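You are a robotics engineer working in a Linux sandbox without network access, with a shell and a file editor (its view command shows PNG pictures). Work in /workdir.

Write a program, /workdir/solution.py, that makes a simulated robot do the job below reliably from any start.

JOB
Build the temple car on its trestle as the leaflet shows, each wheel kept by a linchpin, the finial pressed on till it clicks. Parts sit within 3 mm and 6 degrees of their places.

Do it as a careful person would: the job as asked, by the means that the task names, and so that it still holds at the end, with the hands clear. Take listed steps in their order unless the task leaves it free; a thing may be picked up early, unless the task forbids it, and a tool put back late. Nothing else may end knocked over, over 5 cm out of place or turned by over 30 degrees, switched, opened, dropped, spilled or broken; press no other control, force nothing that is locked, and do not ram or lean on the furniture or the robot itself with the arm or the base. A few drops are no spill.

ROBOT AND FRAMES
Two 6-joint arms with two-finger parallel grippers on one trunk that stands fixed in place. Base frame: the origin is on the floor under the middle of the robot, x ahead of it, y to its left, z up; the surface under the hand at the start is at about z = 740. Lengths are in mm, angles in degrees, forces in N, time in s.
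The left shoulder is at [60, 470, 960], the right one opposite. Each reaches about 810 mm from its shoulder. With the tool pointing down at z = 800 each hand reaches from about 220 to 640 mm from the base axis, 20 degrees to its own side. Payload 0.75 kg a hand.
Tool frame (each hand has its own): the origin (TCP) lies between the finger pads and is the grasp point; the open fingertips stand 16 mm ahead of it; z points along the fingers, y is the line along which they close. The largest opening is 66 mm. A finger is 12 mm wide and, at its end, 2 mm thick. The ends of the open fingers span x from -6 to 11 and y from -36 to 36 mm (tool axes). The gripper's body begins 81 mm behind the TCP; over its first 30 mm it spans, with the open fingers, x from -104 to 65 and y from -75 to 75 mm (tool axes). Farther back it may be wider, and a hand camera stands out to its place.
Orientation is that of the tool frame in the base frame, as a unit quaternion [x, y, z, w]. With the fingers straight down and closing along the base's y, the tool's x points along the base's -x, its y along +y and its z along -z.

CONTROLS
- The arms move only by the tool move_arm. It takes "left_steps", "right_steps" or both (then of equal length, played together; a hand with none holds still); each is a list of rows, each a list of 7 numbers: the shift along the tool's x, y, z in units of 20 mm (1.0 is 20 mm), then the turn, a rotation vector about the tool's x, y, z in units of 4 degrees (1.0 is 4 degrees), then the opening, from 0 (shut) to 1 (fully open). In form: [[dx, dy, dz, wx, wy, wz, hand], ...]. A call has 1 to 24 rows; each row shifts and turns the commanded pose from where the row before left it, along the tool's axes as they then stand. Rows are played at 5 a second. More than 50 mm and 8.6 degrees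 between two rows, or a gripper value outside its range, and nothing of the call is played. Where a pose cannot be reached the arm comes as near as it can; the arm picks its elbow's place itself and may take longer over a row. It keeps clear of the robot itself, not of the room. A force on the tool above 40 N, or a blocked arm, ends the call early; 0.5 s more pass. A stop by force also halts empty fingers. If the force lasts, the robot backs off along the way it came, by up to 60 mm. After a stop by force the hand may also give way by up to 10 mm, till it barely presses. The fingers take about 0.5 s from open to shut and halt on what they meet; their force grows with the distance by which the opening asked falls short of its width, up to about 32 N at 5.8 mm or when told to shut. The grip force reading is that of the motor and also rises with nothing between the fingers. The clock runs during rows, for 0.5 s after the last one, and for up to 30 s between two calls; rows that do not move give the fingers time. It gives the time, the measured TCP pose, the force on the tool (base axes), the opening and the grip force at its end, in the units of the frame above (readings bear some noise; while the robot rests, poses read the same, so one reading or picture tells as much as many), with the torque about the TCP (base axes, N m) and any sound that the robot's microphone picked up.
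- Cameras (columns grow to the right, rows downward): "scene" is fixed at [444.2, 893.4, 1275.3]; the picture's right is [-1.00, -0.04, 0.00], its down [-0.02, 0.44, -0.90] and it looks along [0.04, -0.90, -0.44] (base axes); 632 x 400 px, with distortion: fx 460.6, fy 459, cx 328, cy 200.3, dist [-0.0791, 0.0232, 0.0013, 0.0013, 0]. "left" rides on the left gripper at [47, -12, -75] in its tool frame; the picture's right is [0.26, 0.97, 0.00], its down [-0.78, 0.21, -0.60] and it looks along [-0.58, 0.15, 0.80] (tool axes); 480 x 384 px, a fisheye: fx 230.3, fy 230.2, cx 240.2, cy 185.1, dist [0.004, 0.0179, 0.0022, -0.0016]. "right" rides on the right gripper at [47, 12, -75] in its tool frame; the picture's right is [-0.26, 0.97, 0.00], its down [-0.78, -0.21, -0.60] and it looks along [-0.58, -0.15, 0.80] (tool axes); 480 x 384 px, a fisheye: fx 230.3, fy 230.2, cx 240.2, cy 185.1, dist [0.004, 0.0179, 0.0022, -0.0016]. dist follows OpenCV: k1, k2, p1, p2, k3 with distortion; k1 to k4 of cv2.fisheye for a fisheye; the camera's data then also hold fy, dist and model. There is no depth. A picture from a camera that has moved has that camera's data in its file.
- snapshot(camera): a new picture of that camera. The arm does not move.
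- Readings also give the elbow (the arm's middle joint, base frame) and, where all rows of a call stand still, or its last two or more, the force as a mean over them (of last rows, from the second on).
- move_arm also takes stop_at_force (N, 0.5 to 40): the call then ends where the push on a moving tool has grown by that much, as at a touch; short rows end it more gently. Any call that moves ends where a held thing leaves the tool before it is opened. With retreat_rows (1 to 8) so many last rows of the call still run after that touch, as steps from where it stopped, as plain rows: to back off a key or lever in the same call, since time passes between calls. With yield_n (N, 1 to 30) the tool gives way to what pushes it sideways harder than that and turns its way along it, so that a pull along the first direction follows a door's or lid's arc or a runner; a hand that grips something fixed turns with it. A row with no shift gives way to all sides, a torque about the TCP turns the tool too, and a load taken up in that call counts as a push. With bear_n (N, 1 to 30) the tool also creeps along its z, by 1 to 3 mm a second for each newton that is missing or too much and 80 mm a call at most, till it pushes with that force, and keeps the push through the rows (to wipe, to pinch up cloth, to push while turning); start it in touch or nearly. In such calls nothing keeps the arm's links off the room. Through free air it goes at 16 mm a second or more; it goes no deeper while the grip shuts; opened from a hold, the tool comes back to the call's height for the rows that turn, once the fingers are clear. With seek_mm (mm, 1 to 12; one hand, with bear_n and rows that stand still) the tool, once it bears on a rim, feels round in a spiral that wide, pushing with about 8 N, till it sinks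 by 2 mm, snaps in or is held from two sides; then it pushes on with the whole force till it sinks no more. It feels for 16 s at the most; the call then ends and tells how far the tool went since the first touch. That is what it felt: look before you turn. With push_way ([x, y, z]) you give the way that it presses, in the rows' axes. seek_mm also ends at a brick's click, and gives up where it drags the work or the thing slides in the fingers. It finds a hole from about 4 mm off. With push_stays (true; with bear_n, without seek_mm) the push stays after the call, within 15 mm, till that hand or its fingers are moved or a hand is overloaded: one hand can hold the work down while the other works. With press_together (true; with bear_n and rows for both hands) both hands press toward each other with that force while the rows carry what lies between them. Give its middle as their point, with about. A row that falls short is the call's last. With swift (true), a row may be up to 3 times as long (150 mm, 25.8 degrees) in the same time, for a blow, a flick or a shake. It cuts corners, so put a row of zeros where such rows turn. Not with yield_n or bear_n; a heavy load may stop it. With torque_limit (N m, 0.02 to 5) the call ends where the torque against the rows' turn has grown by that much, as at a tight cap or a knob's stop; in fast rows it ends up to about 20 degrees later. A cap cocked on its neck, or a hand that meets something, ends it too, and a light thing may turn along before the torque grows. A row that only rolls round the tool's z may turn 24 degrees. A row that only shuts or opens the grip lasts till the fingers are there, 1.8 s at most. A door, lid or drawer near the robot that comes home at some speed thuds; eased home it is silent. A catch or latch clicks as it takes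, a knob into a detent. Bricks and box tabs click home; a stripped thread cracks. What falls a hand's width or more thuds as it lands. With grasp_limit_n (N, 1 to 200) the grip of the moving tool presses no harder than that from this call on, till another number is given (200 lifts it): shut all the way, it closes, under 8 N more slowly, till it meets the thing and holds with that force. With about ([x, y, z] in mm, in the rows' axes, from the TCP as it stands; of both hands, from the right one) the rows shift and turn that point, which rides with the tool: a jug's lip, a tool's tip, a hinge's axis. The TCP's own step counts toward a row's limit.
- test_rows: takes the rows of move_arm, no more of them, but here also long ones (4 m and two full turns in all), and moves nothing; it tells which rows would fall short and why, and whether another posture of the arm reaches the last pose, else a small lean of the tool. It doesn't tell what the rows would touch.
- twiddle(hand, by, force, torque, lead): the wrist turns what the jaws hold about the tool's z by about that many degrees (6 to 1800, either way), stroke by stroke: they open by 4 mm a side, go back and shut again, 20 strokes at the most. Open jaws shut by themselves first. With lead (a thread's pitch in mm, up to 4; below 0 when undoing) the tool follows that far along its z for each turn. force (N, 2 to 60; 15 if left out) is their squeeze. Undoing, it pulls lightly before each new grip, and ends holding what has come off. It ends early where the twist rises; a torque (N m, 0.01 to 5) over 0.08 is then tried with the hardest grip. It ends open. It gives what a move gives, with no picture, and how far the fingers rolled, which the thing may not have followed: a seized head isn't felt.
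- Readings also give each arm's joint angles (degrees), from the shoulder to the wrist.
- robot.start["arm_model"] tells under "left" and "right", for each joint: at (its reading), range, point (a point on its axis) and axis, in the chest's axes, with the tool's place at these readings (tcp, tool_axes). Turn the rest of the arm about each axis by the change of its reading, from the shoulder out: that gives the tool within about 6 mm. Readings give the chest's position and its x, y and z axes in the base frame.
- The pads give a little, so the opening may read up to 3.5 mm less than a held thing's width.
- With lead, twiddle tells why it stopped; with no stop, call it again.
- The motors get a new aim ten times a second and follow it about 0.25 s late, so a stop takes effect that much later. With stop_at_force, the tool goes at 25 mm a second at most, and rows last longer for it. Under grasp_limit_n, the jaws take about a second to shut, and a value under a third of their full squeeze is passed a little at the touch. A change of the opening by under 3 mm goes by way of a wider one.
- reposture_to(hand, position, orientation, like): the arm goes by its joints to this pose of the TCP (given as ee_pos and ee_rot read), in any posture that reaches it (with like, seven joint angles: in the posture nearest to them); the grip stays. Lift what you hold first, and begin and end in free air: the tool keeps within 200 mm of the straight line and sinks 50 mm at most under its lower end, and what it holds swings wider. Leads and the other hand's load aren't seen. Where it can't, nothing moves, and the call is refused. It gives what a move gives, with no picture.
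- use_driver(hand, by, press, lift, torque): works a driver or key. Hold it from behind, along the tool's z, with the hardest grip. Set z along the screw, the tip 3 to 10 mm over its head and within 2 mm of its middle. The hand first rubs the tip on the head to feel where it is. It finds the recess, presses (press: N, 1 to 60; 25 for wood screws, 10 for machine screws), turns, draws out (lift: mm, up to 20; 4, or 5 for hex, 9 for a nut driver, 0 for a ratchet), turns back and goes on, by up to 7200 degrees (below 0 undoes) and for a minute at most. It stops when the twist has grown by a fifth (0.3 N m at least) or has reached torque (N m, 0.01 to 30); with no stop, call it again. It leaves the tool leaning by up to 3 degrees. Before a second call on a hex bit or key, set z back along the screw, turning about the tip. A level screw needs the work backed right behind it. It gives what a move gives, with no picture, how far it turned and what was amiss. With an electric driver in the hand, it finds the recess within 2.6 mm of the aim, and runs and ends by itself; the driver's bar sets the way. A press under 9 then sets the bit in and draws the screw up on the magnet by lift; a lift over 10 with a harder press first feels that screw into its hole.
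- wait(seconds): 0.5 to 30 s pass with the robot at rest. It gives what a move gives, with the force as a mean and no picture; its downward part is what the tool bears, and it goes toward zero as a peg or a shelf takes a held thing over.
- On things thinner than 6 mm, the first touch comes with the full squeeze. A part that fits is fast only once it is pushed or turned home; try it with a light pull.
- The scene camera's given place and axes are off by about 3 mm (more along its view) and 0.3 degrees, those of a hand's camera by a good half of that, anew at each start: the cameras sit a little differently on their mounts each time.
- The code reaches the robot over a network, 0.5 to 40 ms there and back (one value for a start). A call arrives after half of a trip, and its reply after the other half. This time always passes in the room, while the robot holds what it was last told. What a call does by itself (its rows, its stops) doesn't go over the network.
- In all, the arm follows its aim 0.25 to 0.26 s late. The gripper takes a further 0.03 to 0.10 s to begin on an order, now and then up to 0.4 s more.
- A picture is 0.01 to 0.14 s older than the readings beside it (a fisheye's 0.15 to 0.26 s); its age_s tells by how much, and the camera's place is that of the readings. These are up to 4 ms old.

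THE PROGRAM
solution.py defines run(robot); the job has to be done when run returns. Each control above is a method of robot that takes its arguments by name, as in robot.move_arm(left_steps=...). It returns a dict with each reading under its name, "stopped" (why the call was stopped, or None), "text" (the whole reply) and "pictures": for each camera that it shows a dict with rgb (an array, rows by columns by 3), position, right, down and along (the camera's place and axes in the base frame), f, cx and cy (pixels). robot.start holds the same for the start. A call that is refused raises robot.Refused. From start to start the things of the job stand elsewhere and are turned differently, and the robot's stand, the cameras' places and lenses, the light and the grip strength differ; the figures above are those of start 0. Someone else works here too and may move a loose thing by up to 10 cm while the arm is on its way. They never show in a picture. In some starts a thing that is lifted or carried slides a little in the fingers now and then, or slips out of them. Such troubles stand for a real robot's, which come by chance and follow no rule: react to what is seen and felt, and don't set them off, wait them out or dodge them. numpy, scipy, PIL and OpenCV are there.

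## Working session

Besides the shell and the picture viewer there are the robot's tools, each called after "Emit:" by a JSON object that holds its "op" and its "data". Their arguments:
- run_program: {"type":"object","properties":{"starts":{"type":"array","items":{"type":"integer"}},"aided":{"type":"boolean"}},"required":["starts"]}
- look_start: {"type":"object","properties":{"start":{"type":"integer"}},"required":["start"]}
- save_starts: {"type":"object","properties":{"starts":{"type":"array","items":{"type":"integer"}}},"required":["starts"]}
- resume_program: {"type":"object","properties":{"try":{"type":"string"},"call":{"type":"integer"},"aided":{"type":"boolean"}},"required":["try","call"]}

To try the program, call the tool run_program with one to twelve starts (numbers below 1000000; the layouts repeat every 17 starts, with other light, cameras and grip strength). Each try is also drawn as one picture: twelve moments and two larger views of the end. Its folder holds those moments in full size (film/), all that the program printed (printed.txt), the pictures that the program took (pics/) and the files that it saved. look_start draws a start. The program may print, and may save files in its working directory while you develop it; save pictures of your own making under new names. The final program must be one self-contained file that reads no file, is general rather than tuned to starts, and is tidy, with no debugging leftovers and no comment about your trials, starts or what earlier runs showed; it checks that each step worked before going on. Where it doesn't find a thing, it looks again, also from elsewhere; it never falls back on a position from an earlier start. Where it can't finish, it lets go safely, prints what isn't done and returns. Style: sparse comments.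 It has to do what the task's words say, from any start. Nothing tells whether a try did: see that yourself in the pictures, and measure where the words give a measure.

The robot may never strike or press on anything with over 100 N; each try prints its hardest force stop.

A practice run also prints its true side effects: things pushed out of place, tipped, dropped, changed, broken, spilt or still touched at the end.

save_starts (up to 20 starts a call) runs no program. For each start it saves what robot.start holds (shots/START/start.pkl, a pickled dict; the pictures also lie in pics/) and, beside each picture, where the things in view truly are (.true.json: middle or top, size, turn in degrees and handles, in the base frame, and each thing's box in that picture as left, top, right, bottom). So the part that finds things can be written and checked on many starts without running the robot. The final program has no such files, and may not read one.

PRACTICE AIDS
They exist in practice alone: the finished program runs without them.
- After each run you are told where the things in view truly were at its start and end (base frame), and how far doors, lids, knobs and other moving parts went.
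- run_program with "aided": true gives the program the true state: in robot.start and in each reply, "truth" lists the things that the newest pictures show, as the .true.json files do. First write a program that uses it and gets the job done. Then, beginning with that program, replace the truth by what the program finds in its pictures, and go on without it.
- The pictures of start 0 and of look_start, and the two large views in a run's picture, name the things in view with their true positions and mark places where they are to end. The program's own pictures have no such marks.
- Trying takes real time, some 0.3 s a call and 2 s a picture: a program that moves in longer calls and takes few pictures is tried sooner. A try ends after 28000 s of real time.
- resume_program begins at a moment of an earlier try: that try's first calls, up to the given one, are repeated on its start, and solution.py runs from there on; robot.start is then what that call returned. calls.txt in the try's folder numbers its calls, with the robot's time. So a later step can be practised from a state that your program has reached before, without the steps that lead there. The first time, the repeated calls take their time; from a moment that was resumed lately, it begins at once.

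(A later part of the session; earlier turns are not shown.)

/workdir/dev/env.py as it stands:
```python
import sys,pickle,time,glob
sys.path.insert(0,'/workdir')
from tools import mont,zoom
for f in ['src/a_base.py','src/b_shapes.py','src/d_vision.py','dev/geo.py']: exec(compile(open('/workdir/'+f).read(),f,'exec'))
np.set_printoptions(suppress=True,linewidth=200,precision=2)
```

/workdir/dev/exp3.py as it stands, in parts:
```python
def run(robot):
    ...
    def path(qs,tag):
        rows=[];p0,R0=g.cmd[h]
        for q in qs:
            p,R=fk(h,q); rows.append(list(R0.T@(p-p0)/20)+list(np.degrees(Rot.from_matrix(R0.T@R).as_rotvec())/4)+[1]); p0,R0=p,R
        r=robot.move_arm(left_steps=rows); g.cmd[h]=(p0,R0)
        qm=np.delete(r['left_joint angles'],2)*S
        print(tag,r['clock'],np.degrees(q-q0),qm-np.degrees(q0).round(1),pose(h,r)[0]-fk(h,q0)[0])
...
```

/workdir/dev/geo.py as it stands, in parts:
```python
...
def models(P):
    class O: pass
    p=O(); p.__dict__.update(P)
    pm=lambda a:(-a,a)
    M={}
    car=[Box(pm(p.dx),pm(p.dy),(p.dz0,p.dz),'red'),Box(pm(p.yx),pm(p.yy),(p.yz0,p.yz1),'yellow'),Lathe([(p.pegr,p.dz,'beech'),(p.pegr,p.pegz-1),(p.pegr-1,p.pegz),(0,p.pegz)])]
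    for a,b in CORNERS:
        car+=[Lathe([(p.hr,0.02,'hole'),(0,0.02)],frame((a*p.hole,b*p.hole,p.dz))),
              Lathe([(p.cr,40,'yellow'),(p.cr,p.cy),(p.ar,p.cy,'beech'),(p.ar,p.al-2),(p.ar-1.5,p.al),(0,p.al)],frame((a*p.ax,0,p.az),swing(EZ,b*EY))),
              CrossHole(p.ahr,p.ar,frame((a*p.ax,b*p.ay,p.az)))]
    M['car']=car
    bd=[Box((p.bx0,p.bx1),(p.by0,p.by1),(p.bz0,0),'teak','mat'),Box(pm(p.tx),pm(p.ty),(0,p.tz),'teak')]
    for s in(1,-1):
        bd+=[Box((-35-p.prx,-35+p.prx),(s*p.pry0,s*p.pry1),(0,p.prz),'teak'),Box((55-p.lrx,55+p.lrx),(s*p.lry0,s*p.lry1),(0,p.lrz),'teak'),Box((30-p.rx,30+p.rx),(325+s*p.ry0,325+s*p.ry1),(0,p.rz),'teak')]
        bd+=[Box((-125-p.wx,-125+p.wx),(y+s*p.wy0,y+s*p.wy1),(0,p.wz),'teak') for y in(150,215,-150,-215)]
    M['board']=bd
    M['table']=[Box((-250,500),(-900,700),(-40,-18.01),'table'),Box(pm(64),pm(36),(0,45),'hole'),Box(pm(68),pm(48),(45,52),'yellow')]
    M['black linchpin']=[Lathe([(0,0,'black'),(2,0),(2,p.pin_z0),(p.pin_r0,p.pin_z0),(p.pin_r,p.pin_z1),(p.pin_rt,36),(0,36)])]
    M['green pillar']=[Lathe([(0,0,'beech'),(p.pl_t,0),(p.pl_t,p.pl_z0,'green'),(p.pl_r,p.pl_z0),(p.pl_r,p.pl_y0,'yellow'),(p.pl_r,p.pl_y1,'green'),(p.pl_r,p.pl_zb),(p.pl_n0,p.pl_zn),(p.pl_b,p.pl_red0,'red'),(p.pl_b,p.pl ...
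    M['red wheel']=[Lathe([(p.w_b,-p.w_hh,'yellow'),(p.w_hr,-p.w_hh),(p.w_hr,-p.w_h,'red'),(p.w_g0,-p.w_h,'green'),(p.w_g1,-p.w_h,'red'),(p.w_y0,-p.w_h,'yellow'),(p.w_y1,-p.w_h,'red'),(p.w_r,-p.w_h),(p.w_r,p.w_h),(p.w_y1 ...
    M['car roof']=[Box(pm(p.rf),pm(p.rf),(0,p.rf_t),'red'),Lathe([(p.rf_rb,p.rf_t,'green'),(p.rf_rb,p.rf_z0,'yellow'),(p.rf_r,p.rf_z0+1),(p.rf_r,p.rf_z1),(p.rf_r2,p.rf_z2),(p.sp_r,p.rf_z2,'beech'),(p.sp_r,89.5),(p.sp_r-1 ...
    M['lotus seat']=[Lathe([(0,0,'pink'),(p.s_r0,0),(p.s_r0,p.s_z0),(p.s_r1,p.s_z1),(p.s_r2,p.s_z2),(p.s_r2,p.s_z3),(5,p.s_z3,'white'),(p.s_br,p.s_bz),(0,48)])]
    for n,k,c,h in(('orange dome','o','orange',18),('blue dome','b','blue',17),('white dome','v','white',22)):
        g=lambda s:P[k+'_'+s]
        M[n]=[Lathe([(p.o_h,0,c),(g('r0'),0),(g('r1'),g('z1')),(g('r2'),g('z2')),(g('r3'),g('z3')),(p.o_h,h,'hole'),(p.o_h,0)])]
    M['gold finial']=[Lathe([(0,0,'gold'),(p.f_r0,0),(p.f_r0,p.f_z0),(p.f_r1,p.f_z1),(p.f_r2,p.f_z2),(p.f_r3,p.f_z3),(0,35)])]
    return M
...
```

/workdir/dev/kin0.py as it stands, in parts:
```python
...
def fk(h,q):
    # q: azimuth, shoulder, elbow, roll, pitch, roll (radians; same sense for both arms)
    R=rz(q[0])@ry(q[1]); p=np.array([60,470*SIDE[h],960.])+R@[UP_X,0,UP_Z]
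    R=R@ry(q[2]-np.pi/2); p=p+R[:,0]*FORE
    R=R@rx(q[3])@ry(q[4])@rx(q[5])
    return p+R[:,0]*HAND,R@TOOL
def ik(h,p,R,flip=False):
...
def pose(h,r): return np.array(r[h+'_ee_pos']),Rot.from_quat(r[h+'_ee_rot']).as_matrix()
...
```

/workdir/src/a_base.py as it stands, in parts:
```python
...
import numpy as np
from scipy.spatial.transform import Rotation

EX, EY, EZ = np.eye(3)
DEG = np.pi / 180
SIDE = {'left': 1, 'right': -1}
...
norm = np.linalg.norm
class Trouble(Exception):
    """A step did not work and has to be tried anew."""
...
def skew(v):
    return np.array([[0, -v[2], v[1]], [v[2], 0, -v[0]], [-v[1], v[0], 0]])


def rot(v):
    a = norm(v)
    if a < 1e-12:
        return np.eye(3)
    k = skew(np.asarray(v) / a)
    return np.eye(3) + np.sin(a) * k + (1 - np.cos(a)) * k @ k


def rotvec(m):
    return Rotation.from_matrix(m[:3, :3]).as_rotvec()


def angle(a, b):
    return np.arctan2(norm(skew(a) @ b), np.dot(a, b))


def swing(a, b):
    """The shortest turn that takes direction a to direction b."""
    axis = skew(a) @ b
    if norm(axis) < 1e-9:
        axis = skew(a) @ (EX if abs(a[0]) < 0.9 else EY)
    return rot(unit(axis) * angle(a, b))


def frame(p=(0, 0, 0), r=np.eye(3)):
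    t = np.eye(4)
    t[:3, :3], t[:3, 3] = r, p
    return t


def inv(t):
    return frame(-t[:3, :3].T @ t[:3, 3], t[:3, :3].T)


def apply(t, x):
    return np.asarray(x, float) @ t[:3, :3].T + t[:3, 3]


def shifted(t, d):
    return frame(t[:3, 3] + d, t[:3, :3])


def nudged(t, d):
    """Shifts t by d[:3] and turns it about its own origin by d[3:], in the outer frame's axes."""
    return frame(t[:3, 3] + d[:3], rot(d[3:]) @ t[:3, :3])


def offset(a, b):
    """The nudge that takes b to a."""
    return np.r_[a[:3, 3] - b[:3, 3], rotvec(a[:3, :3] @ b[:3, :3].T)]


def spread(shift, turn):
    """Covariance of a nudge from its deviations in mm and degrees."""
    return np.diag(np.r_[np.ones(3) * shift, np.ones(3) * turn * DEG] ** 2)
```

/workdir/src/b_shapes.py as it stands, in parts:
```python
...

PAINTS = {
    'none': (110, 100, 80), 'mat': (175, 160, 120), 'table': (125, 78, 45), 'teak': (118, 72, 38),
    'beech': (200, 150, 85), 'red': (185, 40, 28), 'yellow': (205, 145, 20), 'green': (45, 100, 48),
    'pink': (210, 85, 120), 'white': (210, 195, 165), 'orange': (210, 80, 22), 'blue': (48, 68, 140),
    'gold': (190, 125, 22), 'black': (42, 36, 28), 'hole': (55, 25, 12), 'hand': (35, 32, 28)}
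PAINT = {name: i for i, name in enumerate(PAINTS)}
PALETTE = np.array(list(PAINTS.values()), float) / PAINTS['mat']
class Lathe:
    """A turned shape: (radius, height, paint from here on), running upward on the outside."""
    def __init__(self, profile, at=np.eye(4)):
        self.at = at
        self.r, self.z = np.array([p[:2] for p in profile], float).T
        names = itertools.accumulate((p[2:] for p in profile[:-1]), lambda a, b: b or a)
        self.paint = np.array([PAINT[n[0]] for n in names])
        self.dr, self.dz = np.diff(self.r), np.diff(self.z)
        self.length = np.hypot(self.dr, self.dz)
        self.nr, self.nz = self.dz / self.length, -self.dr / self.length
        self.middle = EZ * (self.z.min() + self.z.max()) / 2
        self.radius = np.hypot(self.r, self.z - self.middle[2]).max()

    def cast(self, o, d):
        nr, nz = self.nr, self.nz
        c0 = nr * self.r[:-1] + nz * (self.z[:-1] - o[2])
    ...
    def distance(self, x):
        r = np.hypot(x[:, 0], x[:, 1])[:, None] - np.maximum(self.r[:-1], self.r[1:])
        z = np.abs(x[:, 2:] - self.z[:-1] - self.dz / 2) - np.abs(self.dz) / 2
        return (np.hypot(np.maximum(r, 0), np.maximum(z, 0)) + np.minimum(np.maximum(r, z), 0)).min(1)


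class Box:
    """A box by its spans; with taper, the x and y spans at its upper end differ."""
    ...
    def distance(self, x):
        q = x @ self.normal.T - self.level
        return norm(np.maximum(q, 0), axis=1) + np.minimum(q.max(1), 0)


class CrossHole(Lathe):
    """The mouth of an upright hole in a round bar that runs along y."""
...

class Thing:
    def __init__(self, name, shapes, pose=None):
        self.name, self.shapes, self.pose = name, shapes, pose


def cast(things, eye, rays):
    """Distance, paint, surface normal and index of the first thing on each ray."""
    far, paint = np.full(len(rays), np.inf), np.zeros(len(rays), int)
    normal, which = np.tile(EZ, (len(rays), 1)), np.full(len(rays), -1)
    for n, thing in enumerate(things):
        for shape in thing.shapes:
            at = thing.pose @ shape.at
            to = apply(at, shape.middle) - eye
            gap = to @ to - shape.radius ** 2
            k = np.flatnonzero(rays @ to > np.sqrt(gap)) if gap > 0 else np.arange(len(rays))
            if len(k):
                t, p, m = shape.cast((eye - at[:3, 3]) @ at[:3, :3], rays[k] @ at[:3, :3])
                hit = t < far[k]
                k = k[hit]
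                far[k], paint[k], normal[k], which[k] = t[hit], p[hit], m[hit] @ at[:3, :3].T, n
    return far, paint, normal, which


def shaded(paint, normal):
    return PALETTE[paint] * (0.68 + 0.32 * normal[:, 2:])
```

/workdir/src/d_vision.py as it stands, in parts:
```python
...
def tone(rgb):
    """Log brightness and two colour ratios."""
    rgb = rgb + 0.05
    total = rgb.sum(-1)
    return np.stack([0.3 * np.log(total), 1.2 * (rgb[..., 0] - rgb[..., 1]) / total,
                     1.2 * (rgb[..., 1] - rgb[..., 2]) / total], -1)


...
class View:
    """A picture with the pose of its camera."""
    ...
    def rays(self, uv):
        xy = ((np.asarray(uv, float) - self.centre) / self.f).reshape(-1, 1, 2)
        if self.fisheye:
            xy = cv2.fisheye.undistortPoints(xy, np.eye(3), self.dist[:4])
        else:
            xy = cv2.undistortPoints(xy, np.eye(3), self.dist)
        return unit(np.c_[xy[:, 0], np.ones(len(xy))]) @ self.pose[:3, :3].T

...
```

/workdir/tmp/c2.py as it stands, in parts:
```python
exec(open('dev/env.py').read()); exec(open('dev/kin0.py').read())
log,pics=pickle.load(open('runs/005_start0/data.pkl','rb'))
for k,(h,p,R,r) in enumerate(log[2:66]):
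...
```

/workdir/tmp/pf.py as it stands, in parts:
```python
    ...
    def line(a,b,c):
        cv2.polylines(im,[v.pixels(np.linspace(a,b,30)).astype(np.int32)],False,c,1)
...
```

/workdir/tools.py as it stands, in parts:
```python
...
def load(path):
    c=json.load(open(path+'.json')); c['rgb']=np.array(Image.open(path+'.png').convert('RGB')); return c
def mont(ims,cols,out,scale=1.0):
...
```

View /workdir/tmp/a.png

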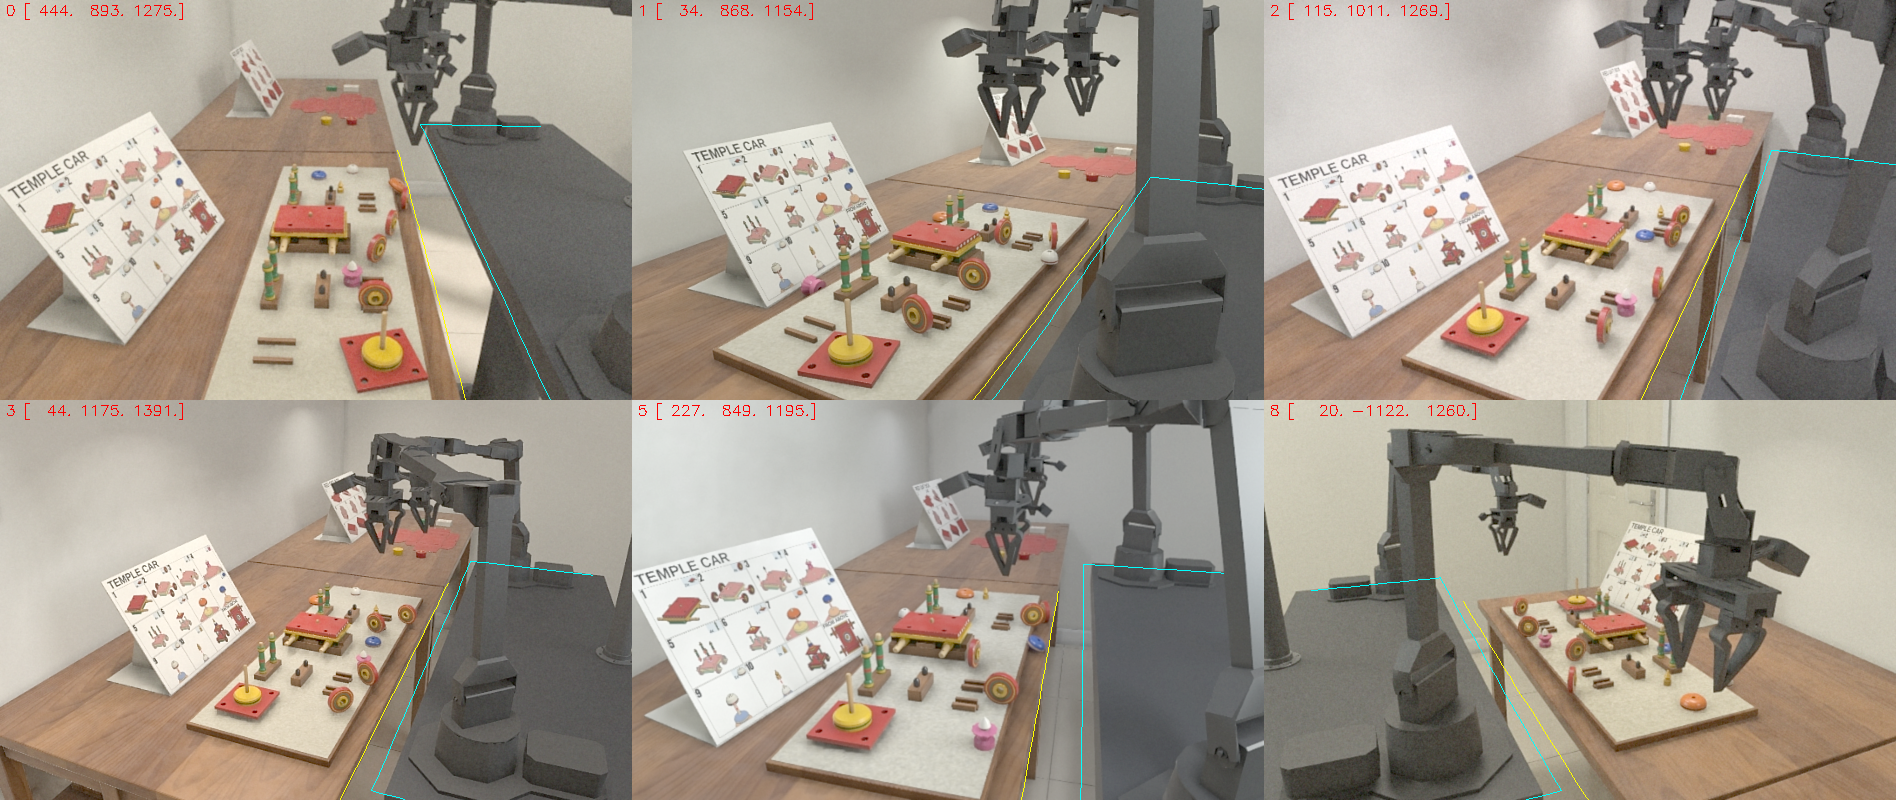

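```bash
cd /workdir && cat > tmp/k2.py <<'E'
exec(open('dev/env.py').read()); exec(open('dev/kin0.py').read())
for s,uv in{0:[(124,345),(225,220)],1:[(136,308),(256,237)],2:[(103,338),(250,240)],3:[(170,294),(284,213)],5:[(86,345),(230,238)]}.items():
    v=View(pickle.load(open(f'shots/{s}/start.pkl','rb'))['pictures']['scene']); d=v.rays(uv); e=v.pose[:3,3]; print(s,(e+d*((740-e[2])/d[:,2:])).ravel())
def jac(h,q):
    T=frame(*fk(h,q)); return np.array([offset(frame(*fk(h,q+1e-6*e)),T)/1e-6 for e in np.eye(6)]).T
A=[]
for f in glob.glob('runs/00[4-8]*/data.pkl'):
    for h,p,R,r in pickle.load(open(f,'rb'))[0]:
        qc=ik(h,p,R); q=ik(h,*pose(h,r))
        if q is None or q[4]<.3: continue
        J=jac(h,q); J[:3]/=1000
        A.append(np.r_[q-qc,J.T@np.r_[r.get(h+'_mean force',r[h+'_force']),r[h+'_moment']],q])
A=np.array(A); print(len(A))
im=np.full((600,1800,3),255,np.uint8)
for i in range(6):
    print(i,np.polyfit(A[:,i],A[:,6+i],1),np.percentile(A[:,i]/DEG,[2,15,50,85,98]))
    for a in A: cv2.circle(im,(int(i*300+120+a[i]/DEG*70),int(150-a[6+i]/np.abs(A[:,6+i]).max()*140)),1,(0,0,0))
    for a in A:
        q=a[12:]; reach=np.hypot(*(fk('left',q)[0][:2]-[60,470]))
        cv2.circle(im,(int(i*300+120+a[i]/DEG*70),int(700-reach/2)),1,(200,0,0))
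    cv2.line(im,(i*300+120,0),(i*300+120,600),(0,0,255))
mont([im],1,'tmp/a.png')
E
python tmp/k2.py; cat dev/exp4.py; cat runs/007_start1/calls.txt | head -5
```

```text
0 [801.11 352.5  740.   738.21 -79.41 740.  ]
1 [690.19 329.68 740.   716.54 -63.78 740.  ]
2 [741.8  544.89 740.   711.8  119.76 740.  ]
3 [ 751.93  380.88  740.    709.37 -136.22  740.  ]
5 [ 749.52  341.24  740.    709.78 -110.9   740.  ]
241
0 [14.14 -0.01] [-0.47 -0.16 -0.03  0.06  0.24]
1 [33.69 -0.43] [-0.65 -0.47 -0.15  1.45  1.86]
2 [102.82   0.44] [-1.31 -0.85 -0.41  0.16  0.51]
3 [1.18 0.  ] [-0.86 -0.54 -0.23  0.14  0.79]
4 [34.45 -0.22] [-0.27  0.03  0.4   0.8   1.06]
5 [0.21 0.  ] [-0.72 -0.38  0.07  0.35  0.77]
def run(robot):
    g=Rig(robot); t0=time.time(); np.set_printoptions(suppress=True,precision=1,linewidth=200)
    h='left'; R=ori(-33,25); S=np.array([-1,1,1,-1,1,-1])
    g.go(h,[480,200,940],R); g.go(h,[480,200,910],R)
    A=rz(np.radians(-33))
    for step,n,calls in((.5,1,10),(.1,5,10),(.25,4,6),(1,4,6)):
        E=[]
        for i in range(calls):
            r=g.go(h,g.cmd[h][0]-[0,0,step*n],R,still=0,step=step*1.001); E.append((pose(h,r)[0]-g.cmd[h][0])@A)
        print(step,n); print(np.array(E).T)
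    print(t0%10000,time.time()-t0); g.save(); print(' '*3000)
1 2.4 s move_arm
2 3.5 s move_arm
3 4.2 s move_arm
4 4.9 s move_arm
5 5.6 s move_arm
```

View /workdir/tmp/a.png

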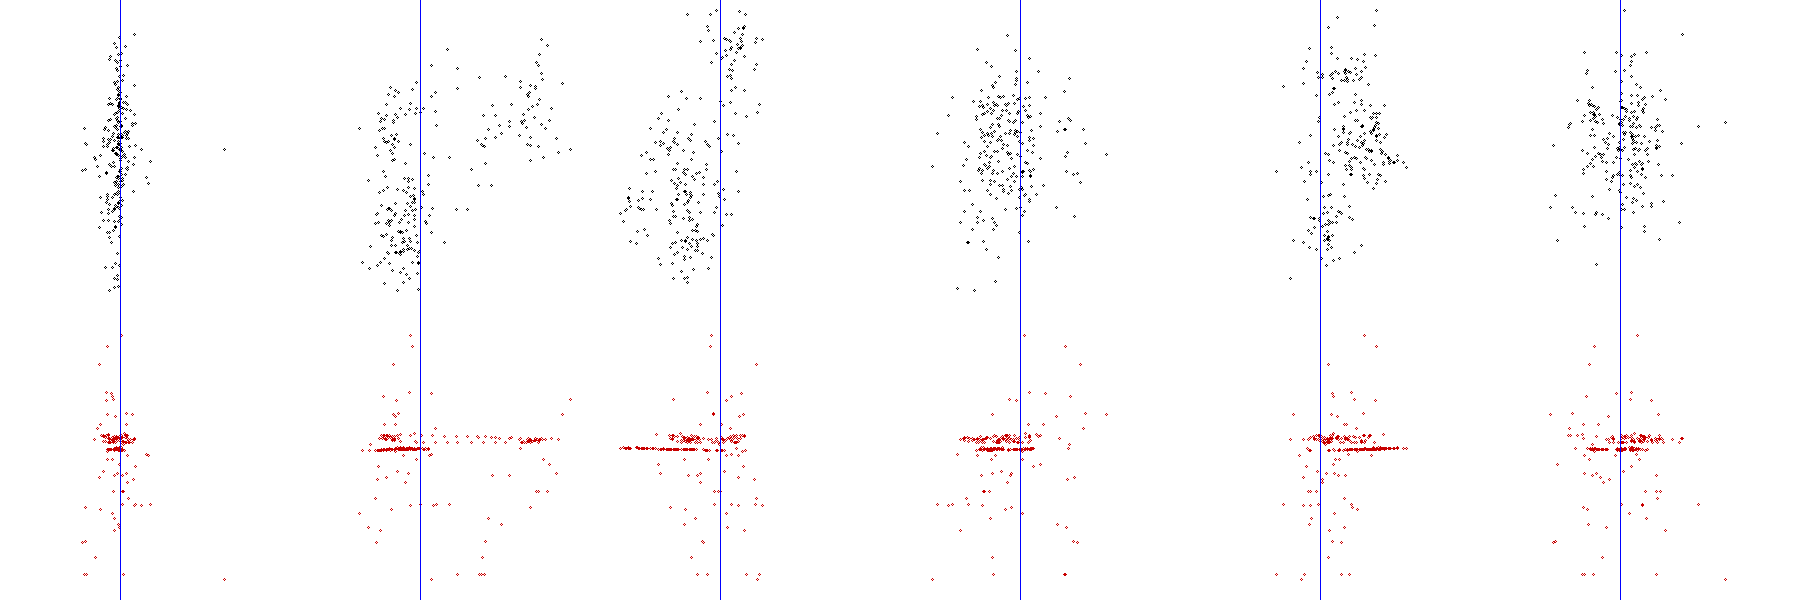

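```bash
cd /workdir && cat > tmp/k3.py <<'E'
exec(open('dev/env.py').read()); exec(open('dev/kin0.py').read())
def plot(series,w=600,h=170,title=''):
    im=np.full((h,w,3),255,np.uint8); lo=min(np.min(s) for s in series); hi=max(np.max(s) for s in series)+1e-9
    for s,c in zip(series,[(255,0,0),(0,150,0),(0,0,255),(0,0,0)]):
        p=np.c_[np.linspace(5,w-5,len(s)),h-5-(np.array(s)-lo)/(hi-lo)*(h-20)].astype(np.int32); cv2.polylines(im,[p],False,c,1)
        for a in p: cv2.circle(im,tuple(map(int,a)),1,c)
    cv2.putText(im,f'{title} {lo:.2f}..{hi:.2f}',(5,12),0,.45,(0,0,0)); im[-1]=0; im[:,-1]=0; return im
cols=[]
for f in('runs/005_start0','runs/007_start1','runs/007_start2'):
    L=[l for l in pickle.load(open(f+'/data.pkl','rb'))[0] if l[0]=='left'][1:77]
    C=np.array([ik(h,p,R) for h,p,R,r in L])/DEG; Q=np.array([ik(h,*pose(h,r)) for h,p,R,r in L])/DEG
    Jr=np.array([np.delete(r['left_joint angles'],2)*[-1,1,1,-1,1,-1] for h,p,R,r in L])
    cols.append([plot([C[:,i],Q[:,i],Jr[:,i]],title=f'J{i}') for i in range(6)])
mont([c[i] for i in range(6) for c in cols],3,'tmp/a.png')
E
python tmp/k3.py
```

```text
(no output)
```

View /workdir/tmp/a.png

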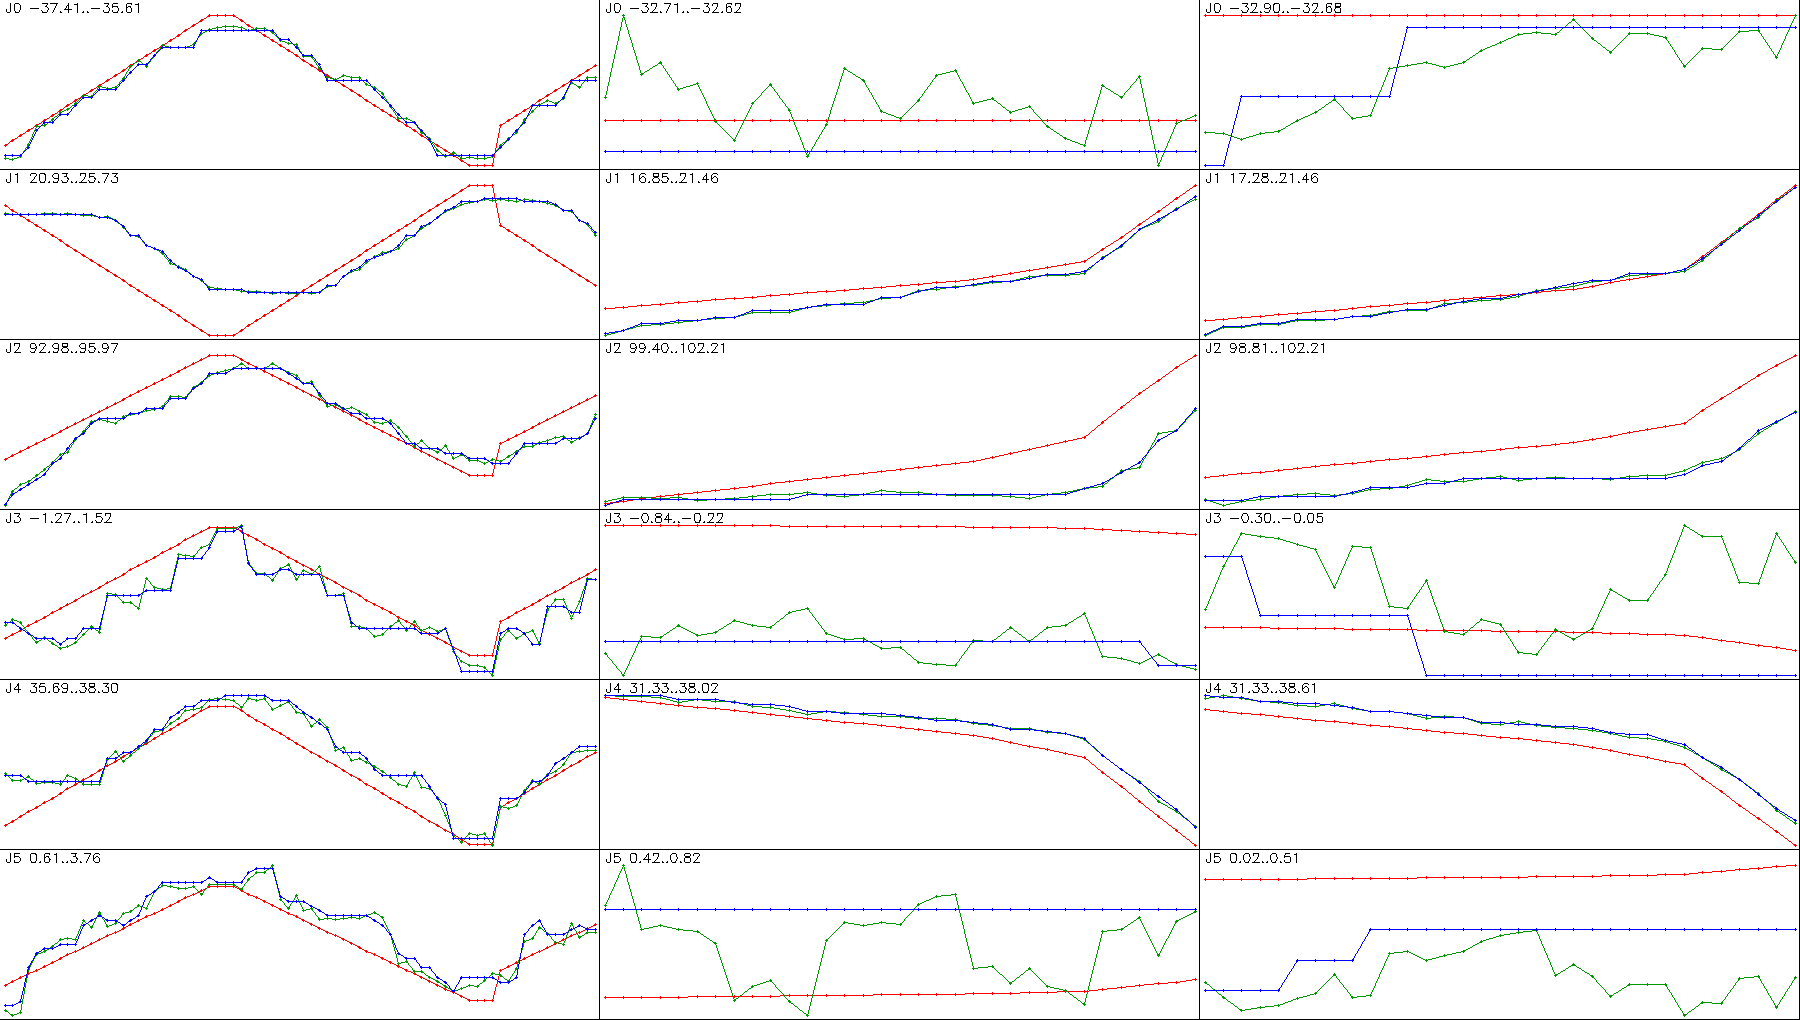

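```bash
cd /workdir && python - <<'E'
s=open('src/b_shapes.py').read()
a=s.index('PAINTS = {'); b=s.index('PAINT = {')
s=s[:a]+'''PAINTS = {
    'none': (110, 100, 80), 'mat': (172, 157, 117), 'table': (112, 74, 46), 'teak': (120, 82, 51),
    'beech': (194, 149, 85), 'red': (182, 62, 44), 'yellow': (186, 130, 34), 'green': (68, 98, 51),
    'pink': (190, 90, 105), 'white': (220, 208, 172), 'orange': (205, 95, 35), 'blue': (54, 73, 128),
    'gold': (165, 116, 31), 'black': (47, 39, 28), 'hole': (45, 28, 14), 'socket': (60, 14, 8), 'hand': (35, 32, 28)}
'''+s[b:]
s=s.replace('''class Thing:
    def __init__(self, name, shapes, pose=None):
        self.name, self.shapes, self.pose = name, shapes, pose
''','''class Thing:
    """Shapes with exact edges, and bulk that only hides things or stands in the way."""

    def __init__(self, shapes, bulk=(), pose=np.eye(4)):
        self.shapes, self.solids, self.pose = shapes, list(shapes) + list(bulk), pose
''').replace("        for shape in thing.shapes:\n            at = thing.pose @ shape.at\n            to =","        for shape in thing.solids:\n            at = thing.pose @ shape.at\n            to =")
s=s.replace('''def shaded(''','''def clearance(balls, things, most=30.0):
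    """The least gap between each set of balls (x, y, z, radius) and the things."""
    centres, radii = balls[..., :3].reshape(-1, 3), balls[..., 3].ravel()
    gap = np.full(len(radii), most)
    if len(radii):
        low, high = balls[..., :3].min(-2).reshape(-1, 3), balls[..., :3].max(-2).reshape(-1, 3)
        index = np.arange(len(radii)).reshape(len(low), -1)
        for thing in things:
            for shape in thing.solids:
                at = thing.pose @ shape.at
                box, pad = apply(at, shape.corners), most + radii.max()
                k = index[((low < box.max(0) + pad) & (high > box.min(0) - pad)).all(1)].ravel()
                k = k[np.maximum(box.min(0) - centres[k], centres[k] - box.max(0)).max(1) < radii[k] + gap[k]]
                gap[k] = np.minimum(gap[k], shape.distance(apply(inv(at), centres[k])) - radii[k])
    return gap.reshape(balls.shape[:-1]).min(-1)


def shaded(''')
s=s.replace('''        self.radius = np.hypot(self.r, self.z - self.middle[2]).max()
''','''        self.radius = np.hypot(self.r, self.z - self.middle[2]).max()
        self.corners = np.array([(a * self.r.max(), b * self.r.max(), z)
                                 for a, b in CORNERS for z in (self.z.min(), self.z.max())])
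''')
open('src/b_shapes.py','w').write(s)
s=open('src/d_vision.py').read().replace('rgb = rgb + 0.05','rgb = rgb + 0.1')
open('src/d_vision.py','w').write(s)
s=open('src/a_base.py').read()
s=s.replace('''    return np.asarray(x, float) @ t[:3, :3].T + t[:3, 3]
''','''    return np.asarray(x, float) @ t[:3, :3].T + t[:3, 3]


def turns(axis, angles):
    """Frames turned about one axis by each of the angles."""
    k, a = np.pad(skew(axis), (0, 1)), np.asarray(angles, float)[..., None, None]
    return np.eye(4) + np.sin(a) * k + (1 - np.cos(a)) * (k @ k)
''')
s=s.replace('''    return frame(t[:3, 3] + d, t[:3, :3])
''','''    return frame(d) @ t
''')
open('src/a_base.py','w').write(s)
E
cat > src/c_models.py <<'E'
# ---------------------------------------------------------------- the kit, in the frame of its board

DECK, AXLE, TABLE = 61.7, 31.8, -18.0


def span(half, middle=0.0):
    return middle - half, middle + half


def sockets(height):
    return [Lathe([(5.4, 0.02, 'socket'), (0, 0.02)], frame((38 * a, 38 * b, height))) for a, b in CORNERS]


def board_model():
    shapes = [Box((-194, 114), span(424), (-2, 0), 'mat'), Box(span(83.7), span(45.6), (0, 20.9), 'teak')]
    for s in (1, -1):
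        shapes += [Box(span(12.9, -35), span(35.8, 182.5 * s), (0, 21.3), 'teak'),
                   Box(span(14.9, 55), span(43.8, 182.5 * s), (0, 13.1), 'teak'),
                   Box(span(29.5, 30), span(3.8, 325 + 20 * s), (0, 8.2), 'teak')]
        shapes += [Box(span(19.6, -125), span(3.2, y + 9.6 * s), (0, 11.3), 'teak') for y in (-215, -150, 150, 215)]
    return Thing(shapes, [Box((-200, 120), span(430), (TABLE, -1), 'teak'),
                          Box((-260, 500), span(700), (-60, TABLE), 'table')] +
                 [Box(span(3, 80 * s), span(30), (20, 32), 'teak') for s in (1, -1)])


def car_model():
    shapes = [Box(span(69.9), span(49.9), (50.3, DECK), 'red'),
              Lathe([(3.8, DECK, 'beech'), (3.8, 69), (2.8, 70), (0, 70)])] + sockets(DECK)
    for a, b in CORNERS:
        shapes += [Lathe([(9.2, 40, 'yellow'), (9.2, 52.4), (6, 52.4, 'beech'), (6, 91.8), (4.5, 93.8), (0, 93.8)],
                         frame((48 * a, 0, AXLE), swing(EZ, b * EY))),
                   CrossHole(2, 6, frame((48 * a, 82 * b, AXLE)))]
    return Thing(shapes, [Box(span(76), span(50), (42, 46), 'yellow'), Box(span(68), span(48), (45, 52), 'yellow'),
                          Box(span(64), span(36), (20, 45), 'hole')])


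def dome(paint, profile):
    return [Lathe([(4.5, 0, paint)] + profile + [(4.5, profile[-1][1], 'hole'), (4.5, 0)])]


class Kind:
    """A sort of part; grips are the heights and radii at which the fingers may hold it."""

    def __init__(self, name, count, shapes, grips):
        self.name, self.count, self.shapes, self.grips = name, count, shapes, grips


WHEEL = Kind('wheel', 4, [Lathe([
    (7, -9, 'yellow'), (11.8, -9), (11.8, -5.25, 'red'), (14.7, -5.25, 'green'), (18.8, -5.25, 'red'),
    (23.2, -5.25, 'yellow'), (25.5, -5.25, 'red'), (28.4, -5.25), (28.4, 5.25), (25.5, 5.25, 'yellow'),
    (23.2, 5.25, 'red'), (18.8, 5.25, 'green'), (14.7, 5.25, 'red'), (11.8, 5.25, 'yellow'), (11.8, 9),
    (7, 9, 'hole'), (7, -9)])], [(0, 28.4)])
PIN = Kind('linchpin', 4, [Lathe([
    (0, 0, 'black'), (1.6, 0), (1.6, 20.3), (5.5, 20.3), (5.7, 30.8), (2.5, 36), (0, 36)])], [(28, 5.7)])
SEAT = Kind('lotus seat', 1, [Lathe([
    (0, 0, 'pink'), (15.8, 0), (15.8, 8.9), (11.9, 15.2), (18.5, 26.8), (18.5, 27.7), (5, 27.7, 'white'), (9, 34.2),
    (0, 48)])], [(7, 15.8)])
PILLAR = Kind('pillar', 4, [Lathe([
    (0, 0, 'beech'), (4.85, 0), (4.85, 11, 'green'), (8.7, 11), (8.7, 13, 'yellow'), (8.7, 17.6, 'green'), (5.9, 24.6),
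    (7.3, 41.3, 'red'), (7.3, 47.9, 'green'), (5.9, 64.1), (8.7, 71.2, 'yellow'), (8.7, 76.5, 'green'), (8.7, 78.8),
    (4.85, 78.8, 'beech'), (4.85, 88.5), (3.5, 90), (0, 90)])], [(45, 7.3), (75, 8.7)])
ROOF = Kind('roof', 1, [Box(span(51.9), span(51.9), (0, 7.3), 'red'), Lathe([
    (29, 7.3, 'green'), (29.6, 9, 'yellow'), (29.6, 19.5), (25.7, 24.2), (4, 24.2, 'beech'), (4, 89.5), (2.8, 91),
    (0, 91)])] + sockets(7.3), [(45, 4)])
ORANGE = Kind('orange dome', 1, dome('orange', [(20, 0), (27, 7), (24, 12.5), (16, 17.5)]), [(8, 27)])
BLUE = Kind('blue dome', 1, dome('blue', [(15, 0), (21.8, 5.9), (19.6, 11.7), (13.2, 16.5)]), [(8, 22)])
WHITE = Kind('white dome', 1, dome('white', [(15.5, 0), (17.2, 8), (15, 15), (10, 21.3)]), [(8, 17)])
FINIAL = Kind('finial', 1, [Lathe([
    (0, 0, 'gold'), (8.7, 0), (8.7, 10.6), (5.4, 14.4), (7.8, 18.3), (2.75, 28.7), (0, 35)])], [(8, 8.7)])
KINDS = WHEEL, PIN, SEAT, PILLAR, ROOF, ORANGE, BLUE, WHITE, FINIAL


E
cat > src/e_arm.py <<'E'
# ---------------------------------------------------------------- arms

OPEN = 66.0
UPPER, FOREARM, WRIST = np.array([59.55, 0, 300]), 300.0, 199.8
LIMITS = np.array([(-120, 120), (-60, 65), (24, 160), (-166, 166), (16, 119), (-166, 166)]).T * DEG
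PLAY = np.array([(-0.12, 0.12), (-1.4, 0.35), (-0.1, 0.5), (-0.2, 0.2), (-0.35, 0.1), (-0.25, 0.25)]).T * DEG
PLAY_DOUBT = np.array([0.3, 1.0, 1.0, 1.0, 1.0, 1.0]) * DEG
REVERSAL = np.array([0.3, 3.0, 1.0, 0.2, 0.2, 0.05])
MOUNT = {'left': frame((47.1, -12.5, -75.2), rot((-0.5444, -0.4185, 1.2644))),
         'right': frame((47.1, 12.5, -75.2), rot((-0.4482, -0.5827, 1.7594)))}
HAND = [Box(span(30), span(75), (-110, -79), 'hand'), Box(span(32), span(36), (-235, -110), 'hand'),
        Box((-118, -30), span(26), (-168, -97), 'hand')]


def links(q):
    """Frames of the upper arm, the forearm, the wrist and the tool, seen from the shoulder."""
    q = np.moveaxis(q, -1, 0)
    upper = turns(EZ, q[0]) @ turns(EY, q[1])
    fore = upper @ frame(UPPER) @ turns(EY, q[2])
    wrist = fore @ frame(FOREARM * EZ) @ turns(EZ, q[3]) @ turns(EY, q[4])
    return upper, fore, wrist, wrist @ turns(EZ, q[5]) @ frame(WRIST * EZ)


def joints(tool):
    x, y, z = np.moveaxis(tool[..., :3, 3] - WRIST * tool[..., :3, 2], -1, 0)
    far, upper = np.sqrt(x * x + y * y + z * z), norm(UPPER)
    waist, line = np.arctan2(y, x), np.arccos(z / far)
    with np.errstate(invalid='ignore'):
        shoulder = line - np.arccos((upper ** 2 + far ** 2 - FOREARM ** 2) / (2 * upper * far)) - angle(UPPER, EZ)
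        fore = line + np.arccos((FOREARM ** 2 + far ** 2 - upper ** 2) / (2 * FOREARM * far))
    m = turns(EY, -fore) @ turns(EZ, -waist) @ tool
    return np.stack([waist, shoulder, fore - shoulder, np.arctan2(m[..., 1, 2], m[..., 0, 2]),
                     np.arccos(np.clip(m[..., 2, 2], -1, 1)), np.arctan2(m[..., 2, 1], -m[..., 2, 0])], -1)


def fingers(width):
    """The two fingertips, and the rest of the fingers."""
    tips, rest = [], []
    for s in (1, -1):
        end, knee, root = (s * (width / 2 + np.array(y)) for y in ((0, 1.4), (4.5, 20.2), (6.5, 29)))
        tips.append(Box((-17.8, 17.7), knee, (-28, 16.8), 'hand', taper=((-1.45, 8.4), end)))
        rest += [Box((-27, 34), root, (-48, -28), 'hand', taper=((-17.8, 17.7), knee)),
                 Box((-27, 34), root, (-79, -48), 'hand')]
    return tips, rest


def cover(box, counts, radius):
    """Balls strung through a box."""
    steps = [np.linspace(0, 1, n) if n > 1 else np.array([0.5]) for n in counts]
    x, y, z = (np.c_[1 - s, s] for s in steps)
    inner = box.corners - np.clip(box.corners - box.middle, -0.55 * radius, 0.55 * radius)
    centres = np.einsum('ai,bj,ck,ijkd->abcd', z, y, x, inner.reshape(2, 2, 2, 3)).reshape(-1, 3)
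    return np.c_[centres, np.full(len(centres), radius)]


def hand_balls(name, width):
    balls = [cover(HAND[0], (3, 7, 1), 22), cover(HAND[1], (1, 1, 3), 50), cover(HAND[2], (2, 1, 2), 36),
             [(54, -13 * SIDE[name], -84, 20)]]
    for s in (1, -1):
        for back in (1, 3.2, 6, 10, 15, 22, 31, 42, 54, 66, 80):
            radius = min(0.9 + 0.17 * back, 14)
            low, high = max(-1.45 - 0.365 * back, -27) + 0.7 * radius, 8.4 + 0.21 * back - 0.7 * radius
            high += 12 * (back > 60)
            balls += [(x, s * (width / 2 + 0.1 * back + radius), 16.8 - back, radius)
                      for x in np.linspace(low, high, 4 if back < 5 else 3)]
    return np.vstack(balls)


def carried(poses, balls):
    centres = balls[:, :3] @ np.swapaxes(poses[..., :3, :3], -1, -2) + poses[..., None, :3, 3]
    return np.concatenate([centres, np.broadcast_to(balls[:, 3:], centres.shape[:-1] + (1,))], -1)


class Arm:
    """One arm in the board's frame. It learns the errors of its readings from its camera."""

    PRIOR = np.r_[np.full(6, 2.5 * DEG), np.full(3, 30), 0.3 * DEG, 0.3 * DEG, 2 * DEG]

    def __init__(self, robot, name):
        self.robot, self.name = robot, name
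        self.shoulder = frame((60, 470 * SIDE[name], 960))
        self.stand = self.base = self.shoulder
        self.mount, self.errors, self.sights = MOUNT[name], np.zeros(12), []
        self.play, self.way = PLAY.copy(), np.zeros(6)
        self.opening, self.load, self.hold = OPEN, None, None
        self.read(robot.start)
        self.aim = self.q

    def read(self, reply):
        turn = Rotation.from_quat(reply[self.name + '_ee_rot']).as_matrix()
        self.q = joints(inv(self.shoulder) @ frame(reply[self.name + '_ee_pos'], turn))
        self.width, self.reply = reply[self.name + '_width'], reply
        if self.load:
            self.load.pose = self.tool() @ self.hold

    def tool(self, q=None):
        return self.base @ links((self.q if q is None else q) + self.errors[:6])[-1]

    def solve(self, tool):
        return joints(inv(self.base) @ tool) - self.errors[:6]

    def slopes(self, point):
        """How a frame that rides with the tool moves with each joint."""
        here = self.tool() @ point
        return np.array([offset(t @ point, here) for t in self.tool(self.q + 1e-5 * np.eye(6))]).T / 1e-5

    def calibrate(self, camera, cov):
        """Refits joint offsets and base to all camera poses found so far, and most closely to this one."""
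        self.sights.append((self.q, camera, cov))
        q, seen, cov = (np.array(a) for a in zip(*self.sights[:-40][:8], *self.sights[-40:]))
        floor = np.r_[np.ones(len(q) - 1), 0.1][:, None, None] * spread(0.4, 0.1)
        weight = np.linalg.inv(np.linalg.cholesky(cov + floor))

        def misses(errors):
            cameras = nudged(self.stand, errors[6:]) @ links(q + errors[:6])[-1] @ self.mount
            turn = Rotation.from_matrix(seen[:, :3, :3] @ cameras[:, :3, :3].swapaxes(1, 2)).as_rotvec()
            miss = np.einsum('nij,nj->ni', weight, np.c_[seen[:, :3, 3] - cameras[:, :3, 3], turn])
            return np.r_[miss.ravel(), errors / self.PRIOR]

        self.errors = least_squares(misses, self.errors, x_scale=self.PRIOR, loss='soft_l1', f_scale=2, max_nfev=12).x
        self.base = nudged(self.stand, self.errors[6:])
        self.read(self.reply)

    def balls(self, q, width):
        upper, fore, _, tool = (self.base @ t for t in links(q + self.errors[:6]))
        along = np.linspace(0, 1, 6)[:, None]
        return np.concatenate([carried(tool, hand_balls(self.name, width)),
                               carried(fore, along * (0, 0, 260, 0) + (0, 0, 0, 48)),
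                               carried(upper, along * (0, 0, 300, 0) + (0, 0, 0, 55))], -2)

    def things(self):
        """The gripper and the forearm as they stand."""
        tips, rest = fingers(self.width)
        fore = self.base @ links(self.q + self.errors[:6])[1]
        eye = Box((42, 67), span(13, -13 * SIDE[self.name]), (-98, -80), 'hand')
        return [Thing(tips, rest + HAND + [eye], self.tool()),
                Thing([], [Box(span(30), span(34), (-50, FOREARM), 'hand')], fore)]

    def send(self, aims, rest=0):
        """Plays joint aims as rows; the robot keeps the last aim between calls."""
        poses = links(np.vstack([self.aim] + list(aims) + rest * [aims[-1]]))[-1]
        steps = [inv(a) @ b for a, b in zip(poses, poses[1:])]
        rows = [np.r_[s[:3, 3] / 20, rotvec(s) / (4 * DEG), self.opening / OPEN].round(6).tolist() for s in steps]
        for first in range(0, len(rows), 24):
            self.read(self.robot.move_arm(**{self.name + '_steps': rows[first:first + 24]}))
            if self.reply['stopped'] or 'out of reach' in self.reply['text']:
                self.aim = self.q
                raise Trouble(f'the {self.name} arm stopped: {self.reply["stopped"] or "out of reach"}')
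        self.aim = aims[-1]

    def grip(self, opening):
        self.opening = min(opening, OPEN)
        self.send([self.aim], 1)

    def lead(self, way):
        """How far the aim has to run ahead of joints that are to move this way."""
        return np.where(way > 0, self.play[1], np.where(way < 0, self.play[0], self.play.mean(0)))

    def follow(self, path, pace=36.0):
        self.play, aims = PLAY.copy(), [self.aim]
        for a, b in zip(path, path[1:]):
            self.way = np.sign(b - a)
            start, end = aims[-1], b + self.lead(self.way)
            poses = links(np.linspace(start, end, 21))[-1]
            moves = np.array([offset(s, t) for s, t in zip(poses, poses[1:])])
            count = 20 * max(norm(moves[:, :3], axis=1).max() / pace, norm(moves[:, 3:], axis=1).max() / (7.5 * DEG))
            count = int(max(count, np.abs(end - start).max() / (10 * DEG)))
            share = np.cumsum(np.r_[0.4, np.ones(count), 0.5, 0.2])
            aims += list(start + (end - start) * share[:, None] / share[-1])
        self.send(aims[1:], 1)

    def step(self, target, point=np.eye(4), rest=0):
        """One short move that brings a frame on the tool toward the target, reversing few joints."""
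        weight = np.r_[1, 1, 1, 22, 22, 22]
        slopes, miss = self.slopes(point) * weight[:, None], offset(target, self.tool() @ point) * weight
        lever = norm(slopes, axis=0)
        options = []
        for free in itertools.product((0, 1), repeat=6):
            j = slopes * free
            move = np.linalg.solve(j.T @ j + 60 * np.eye(6), j.T @ miss)
            cost = ((j @ move - miss) ** 2).sum() + 60 * move @ move + 0.05 * REVERSAL @ (move * self.way < 0)
            options.append((cost + 0.002 * sum(free), move))
        move = min(options, key=lambda option: option[0])[1]
        way, before = np.sign(move), self.q
        middle, half = self.play.mean(0), np.diff(self.play, axis=0)[0] / 2
        lead = np.where(way, self.lead(way), middle + np.clip(self.aim - before - middle, -0.8 * half, 0.8 * half))
        count = int(norm(slopes @ move) / 5) + 1
        first = 0 if (way * self.way < 0)[1:3].any() else 1
        self.send([before + lead + move * k / count for k in range(first, count + 1)], rest)
        self.way = np.where(way, way, self.way)
        self.play += 0.6 * (before + move - self.q) * [way < 0, way > 0]
        self.play = np.clip(self.play, PLAY - PLAY_DOUBT, PLAY + PLAY_DOUBT)
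        self.play[0] = np.where(way > 0, np.minimum(self.play[0], self.play[1] - 0.1 * DEG), self.play[0])
        self.play[1] = np.maximum(self.play[1], self.play[0] + 0.1 * DEG)

    def settle(self, target, point=np.eye(4), within=0.3, tries=8):
        for _ in range(tries):
            miss = offset(target, self.tool() @ point)
            if norm(miss[:3]) < within and norm(miss[3:]) < max(within, 0.7) * DEG:
                return True
            self.step(target, point, 1)
        return False

    def glide(self, target, point=np.eye(4), stride=12.0):
        """A straight move in corrected steps."""
        start = self.tool() @ point
        way = offset(target, start)
        count = int(max(norm(way[:3]) / stride, norm(way[3:]) / (5 * DEG))) + 1
        for k in range(1, count + 1):
            self.step(nudged(start, way * k / count), point)


E
sed -i 's/^from scipy.spatial.transform import Rotation/from scipy.optimize import least_squares\nfrom scipy.spatial.transform import Rotation/' src/a_base.py
cat > dev/exp6.py <<'E'
import pickle
def run(robot):
    np.set_printoptions(suppress=True,precision=1,linewidth=200)
    a=Arm(robot,'left'); log=[]; send=a.send
    def s2(aims,rest=0):
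        send(aims,rest); log.append((a.aim,a.q,{k:v for k,v in a.reply.items() if k not in('pictures','truth')}))
    a.send=s2
    def T(p,az,t): return frame(p,rot(EZ*az*DEG)@rot(EY*(180-t)*DEG))
    t=T((450,250,950),-30,20); q=a.solve(t)
    r=robot.reposture_to(hand='left',position=t[:3,3].tolist(),orientation=Rotation.from_matrix(t[:3,:3]).as_quat().tolist(),like=np.insert(q/DEG*[-1,1,1,-1,1,-1],2,0).tolist())
    print(r['text']); a.read(r); a.aim=q; print((a.q-q)/DEG*10)
    for p,az,tl in(((480,200,930),-33,20),((560,130,930),-70,45),((500,0,960),-20,45)):
        t=T(p,az,tl); q=a.solve(t); a.follow([a.q,q-[0,.15,0,0,0,0],q]); print('q',q/DEG,a.reply['left_joint angles'],'arrive',offset(t,a.tool())[:3])
        for d in((0,0,-10),(1.5,0,0),(0,-1,0),(-1,1,-2),(0,0,5),(0,0,-5)):
            t=shifted(t,d); E=[]
            for i in range(7):
                a.step(t,rest=1); e=offset(t,a.tool()); E.append(norm(e[:3]))
                if E[-1]<.25: break
            print(d,np.array(E),round(norm(e[3:])/DEG,1))
        for d in((0,0,-2),(0,0,3),(0,-2,0)):
            E=[]
            for i in range(10):
                t=shifted(t,d); a.step(t); E.append(offset(a.tool(),t)[:3])
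            print(d); print(np.array(E).T)
    pickle.dump(log,open('data.pkl','wb')); print(' '*3000)
E
cat src/[a-e]*.py dev/exp6.py > solution.py; python -c "
exec(open('solution.py').read())
exec(open('dev/kin0.py').read().replace('HAND','HH'))
q=np.array([.3,.2,1.2,.5,.8,-.4]); print(links(q)[-1].round(2),fk('left',q),joints(links(q)[-1]),hand_balls('left',20).shape)"
```

```text
[[-4.9000e-01 -5.7000e-01  6.6000e-01  5.2629e+02]
 [-1.9000e-01  8.0000e-01  5.6000e-01  2.3473e+02]
 [-8.5000e-01  1.5000e-01 -5.0000e-01  2.3289e+02]
 [ 0.0000e+00  0.0000e+00  0.0000e+00  1.0000e+00]] (array([ 586.29297778,  704.7290137 , 1192.88735358]), array([[-0.49020061, -0.57334271,  0.65649181],
       [-0.18732569,  0.80489528,  0.5630743 ],
       [-0.85124171,  0.15304158, -0.50196198]])) [ 0.3  0.2  1.2  0.5  0.8 -0.4] (99, 4)
```

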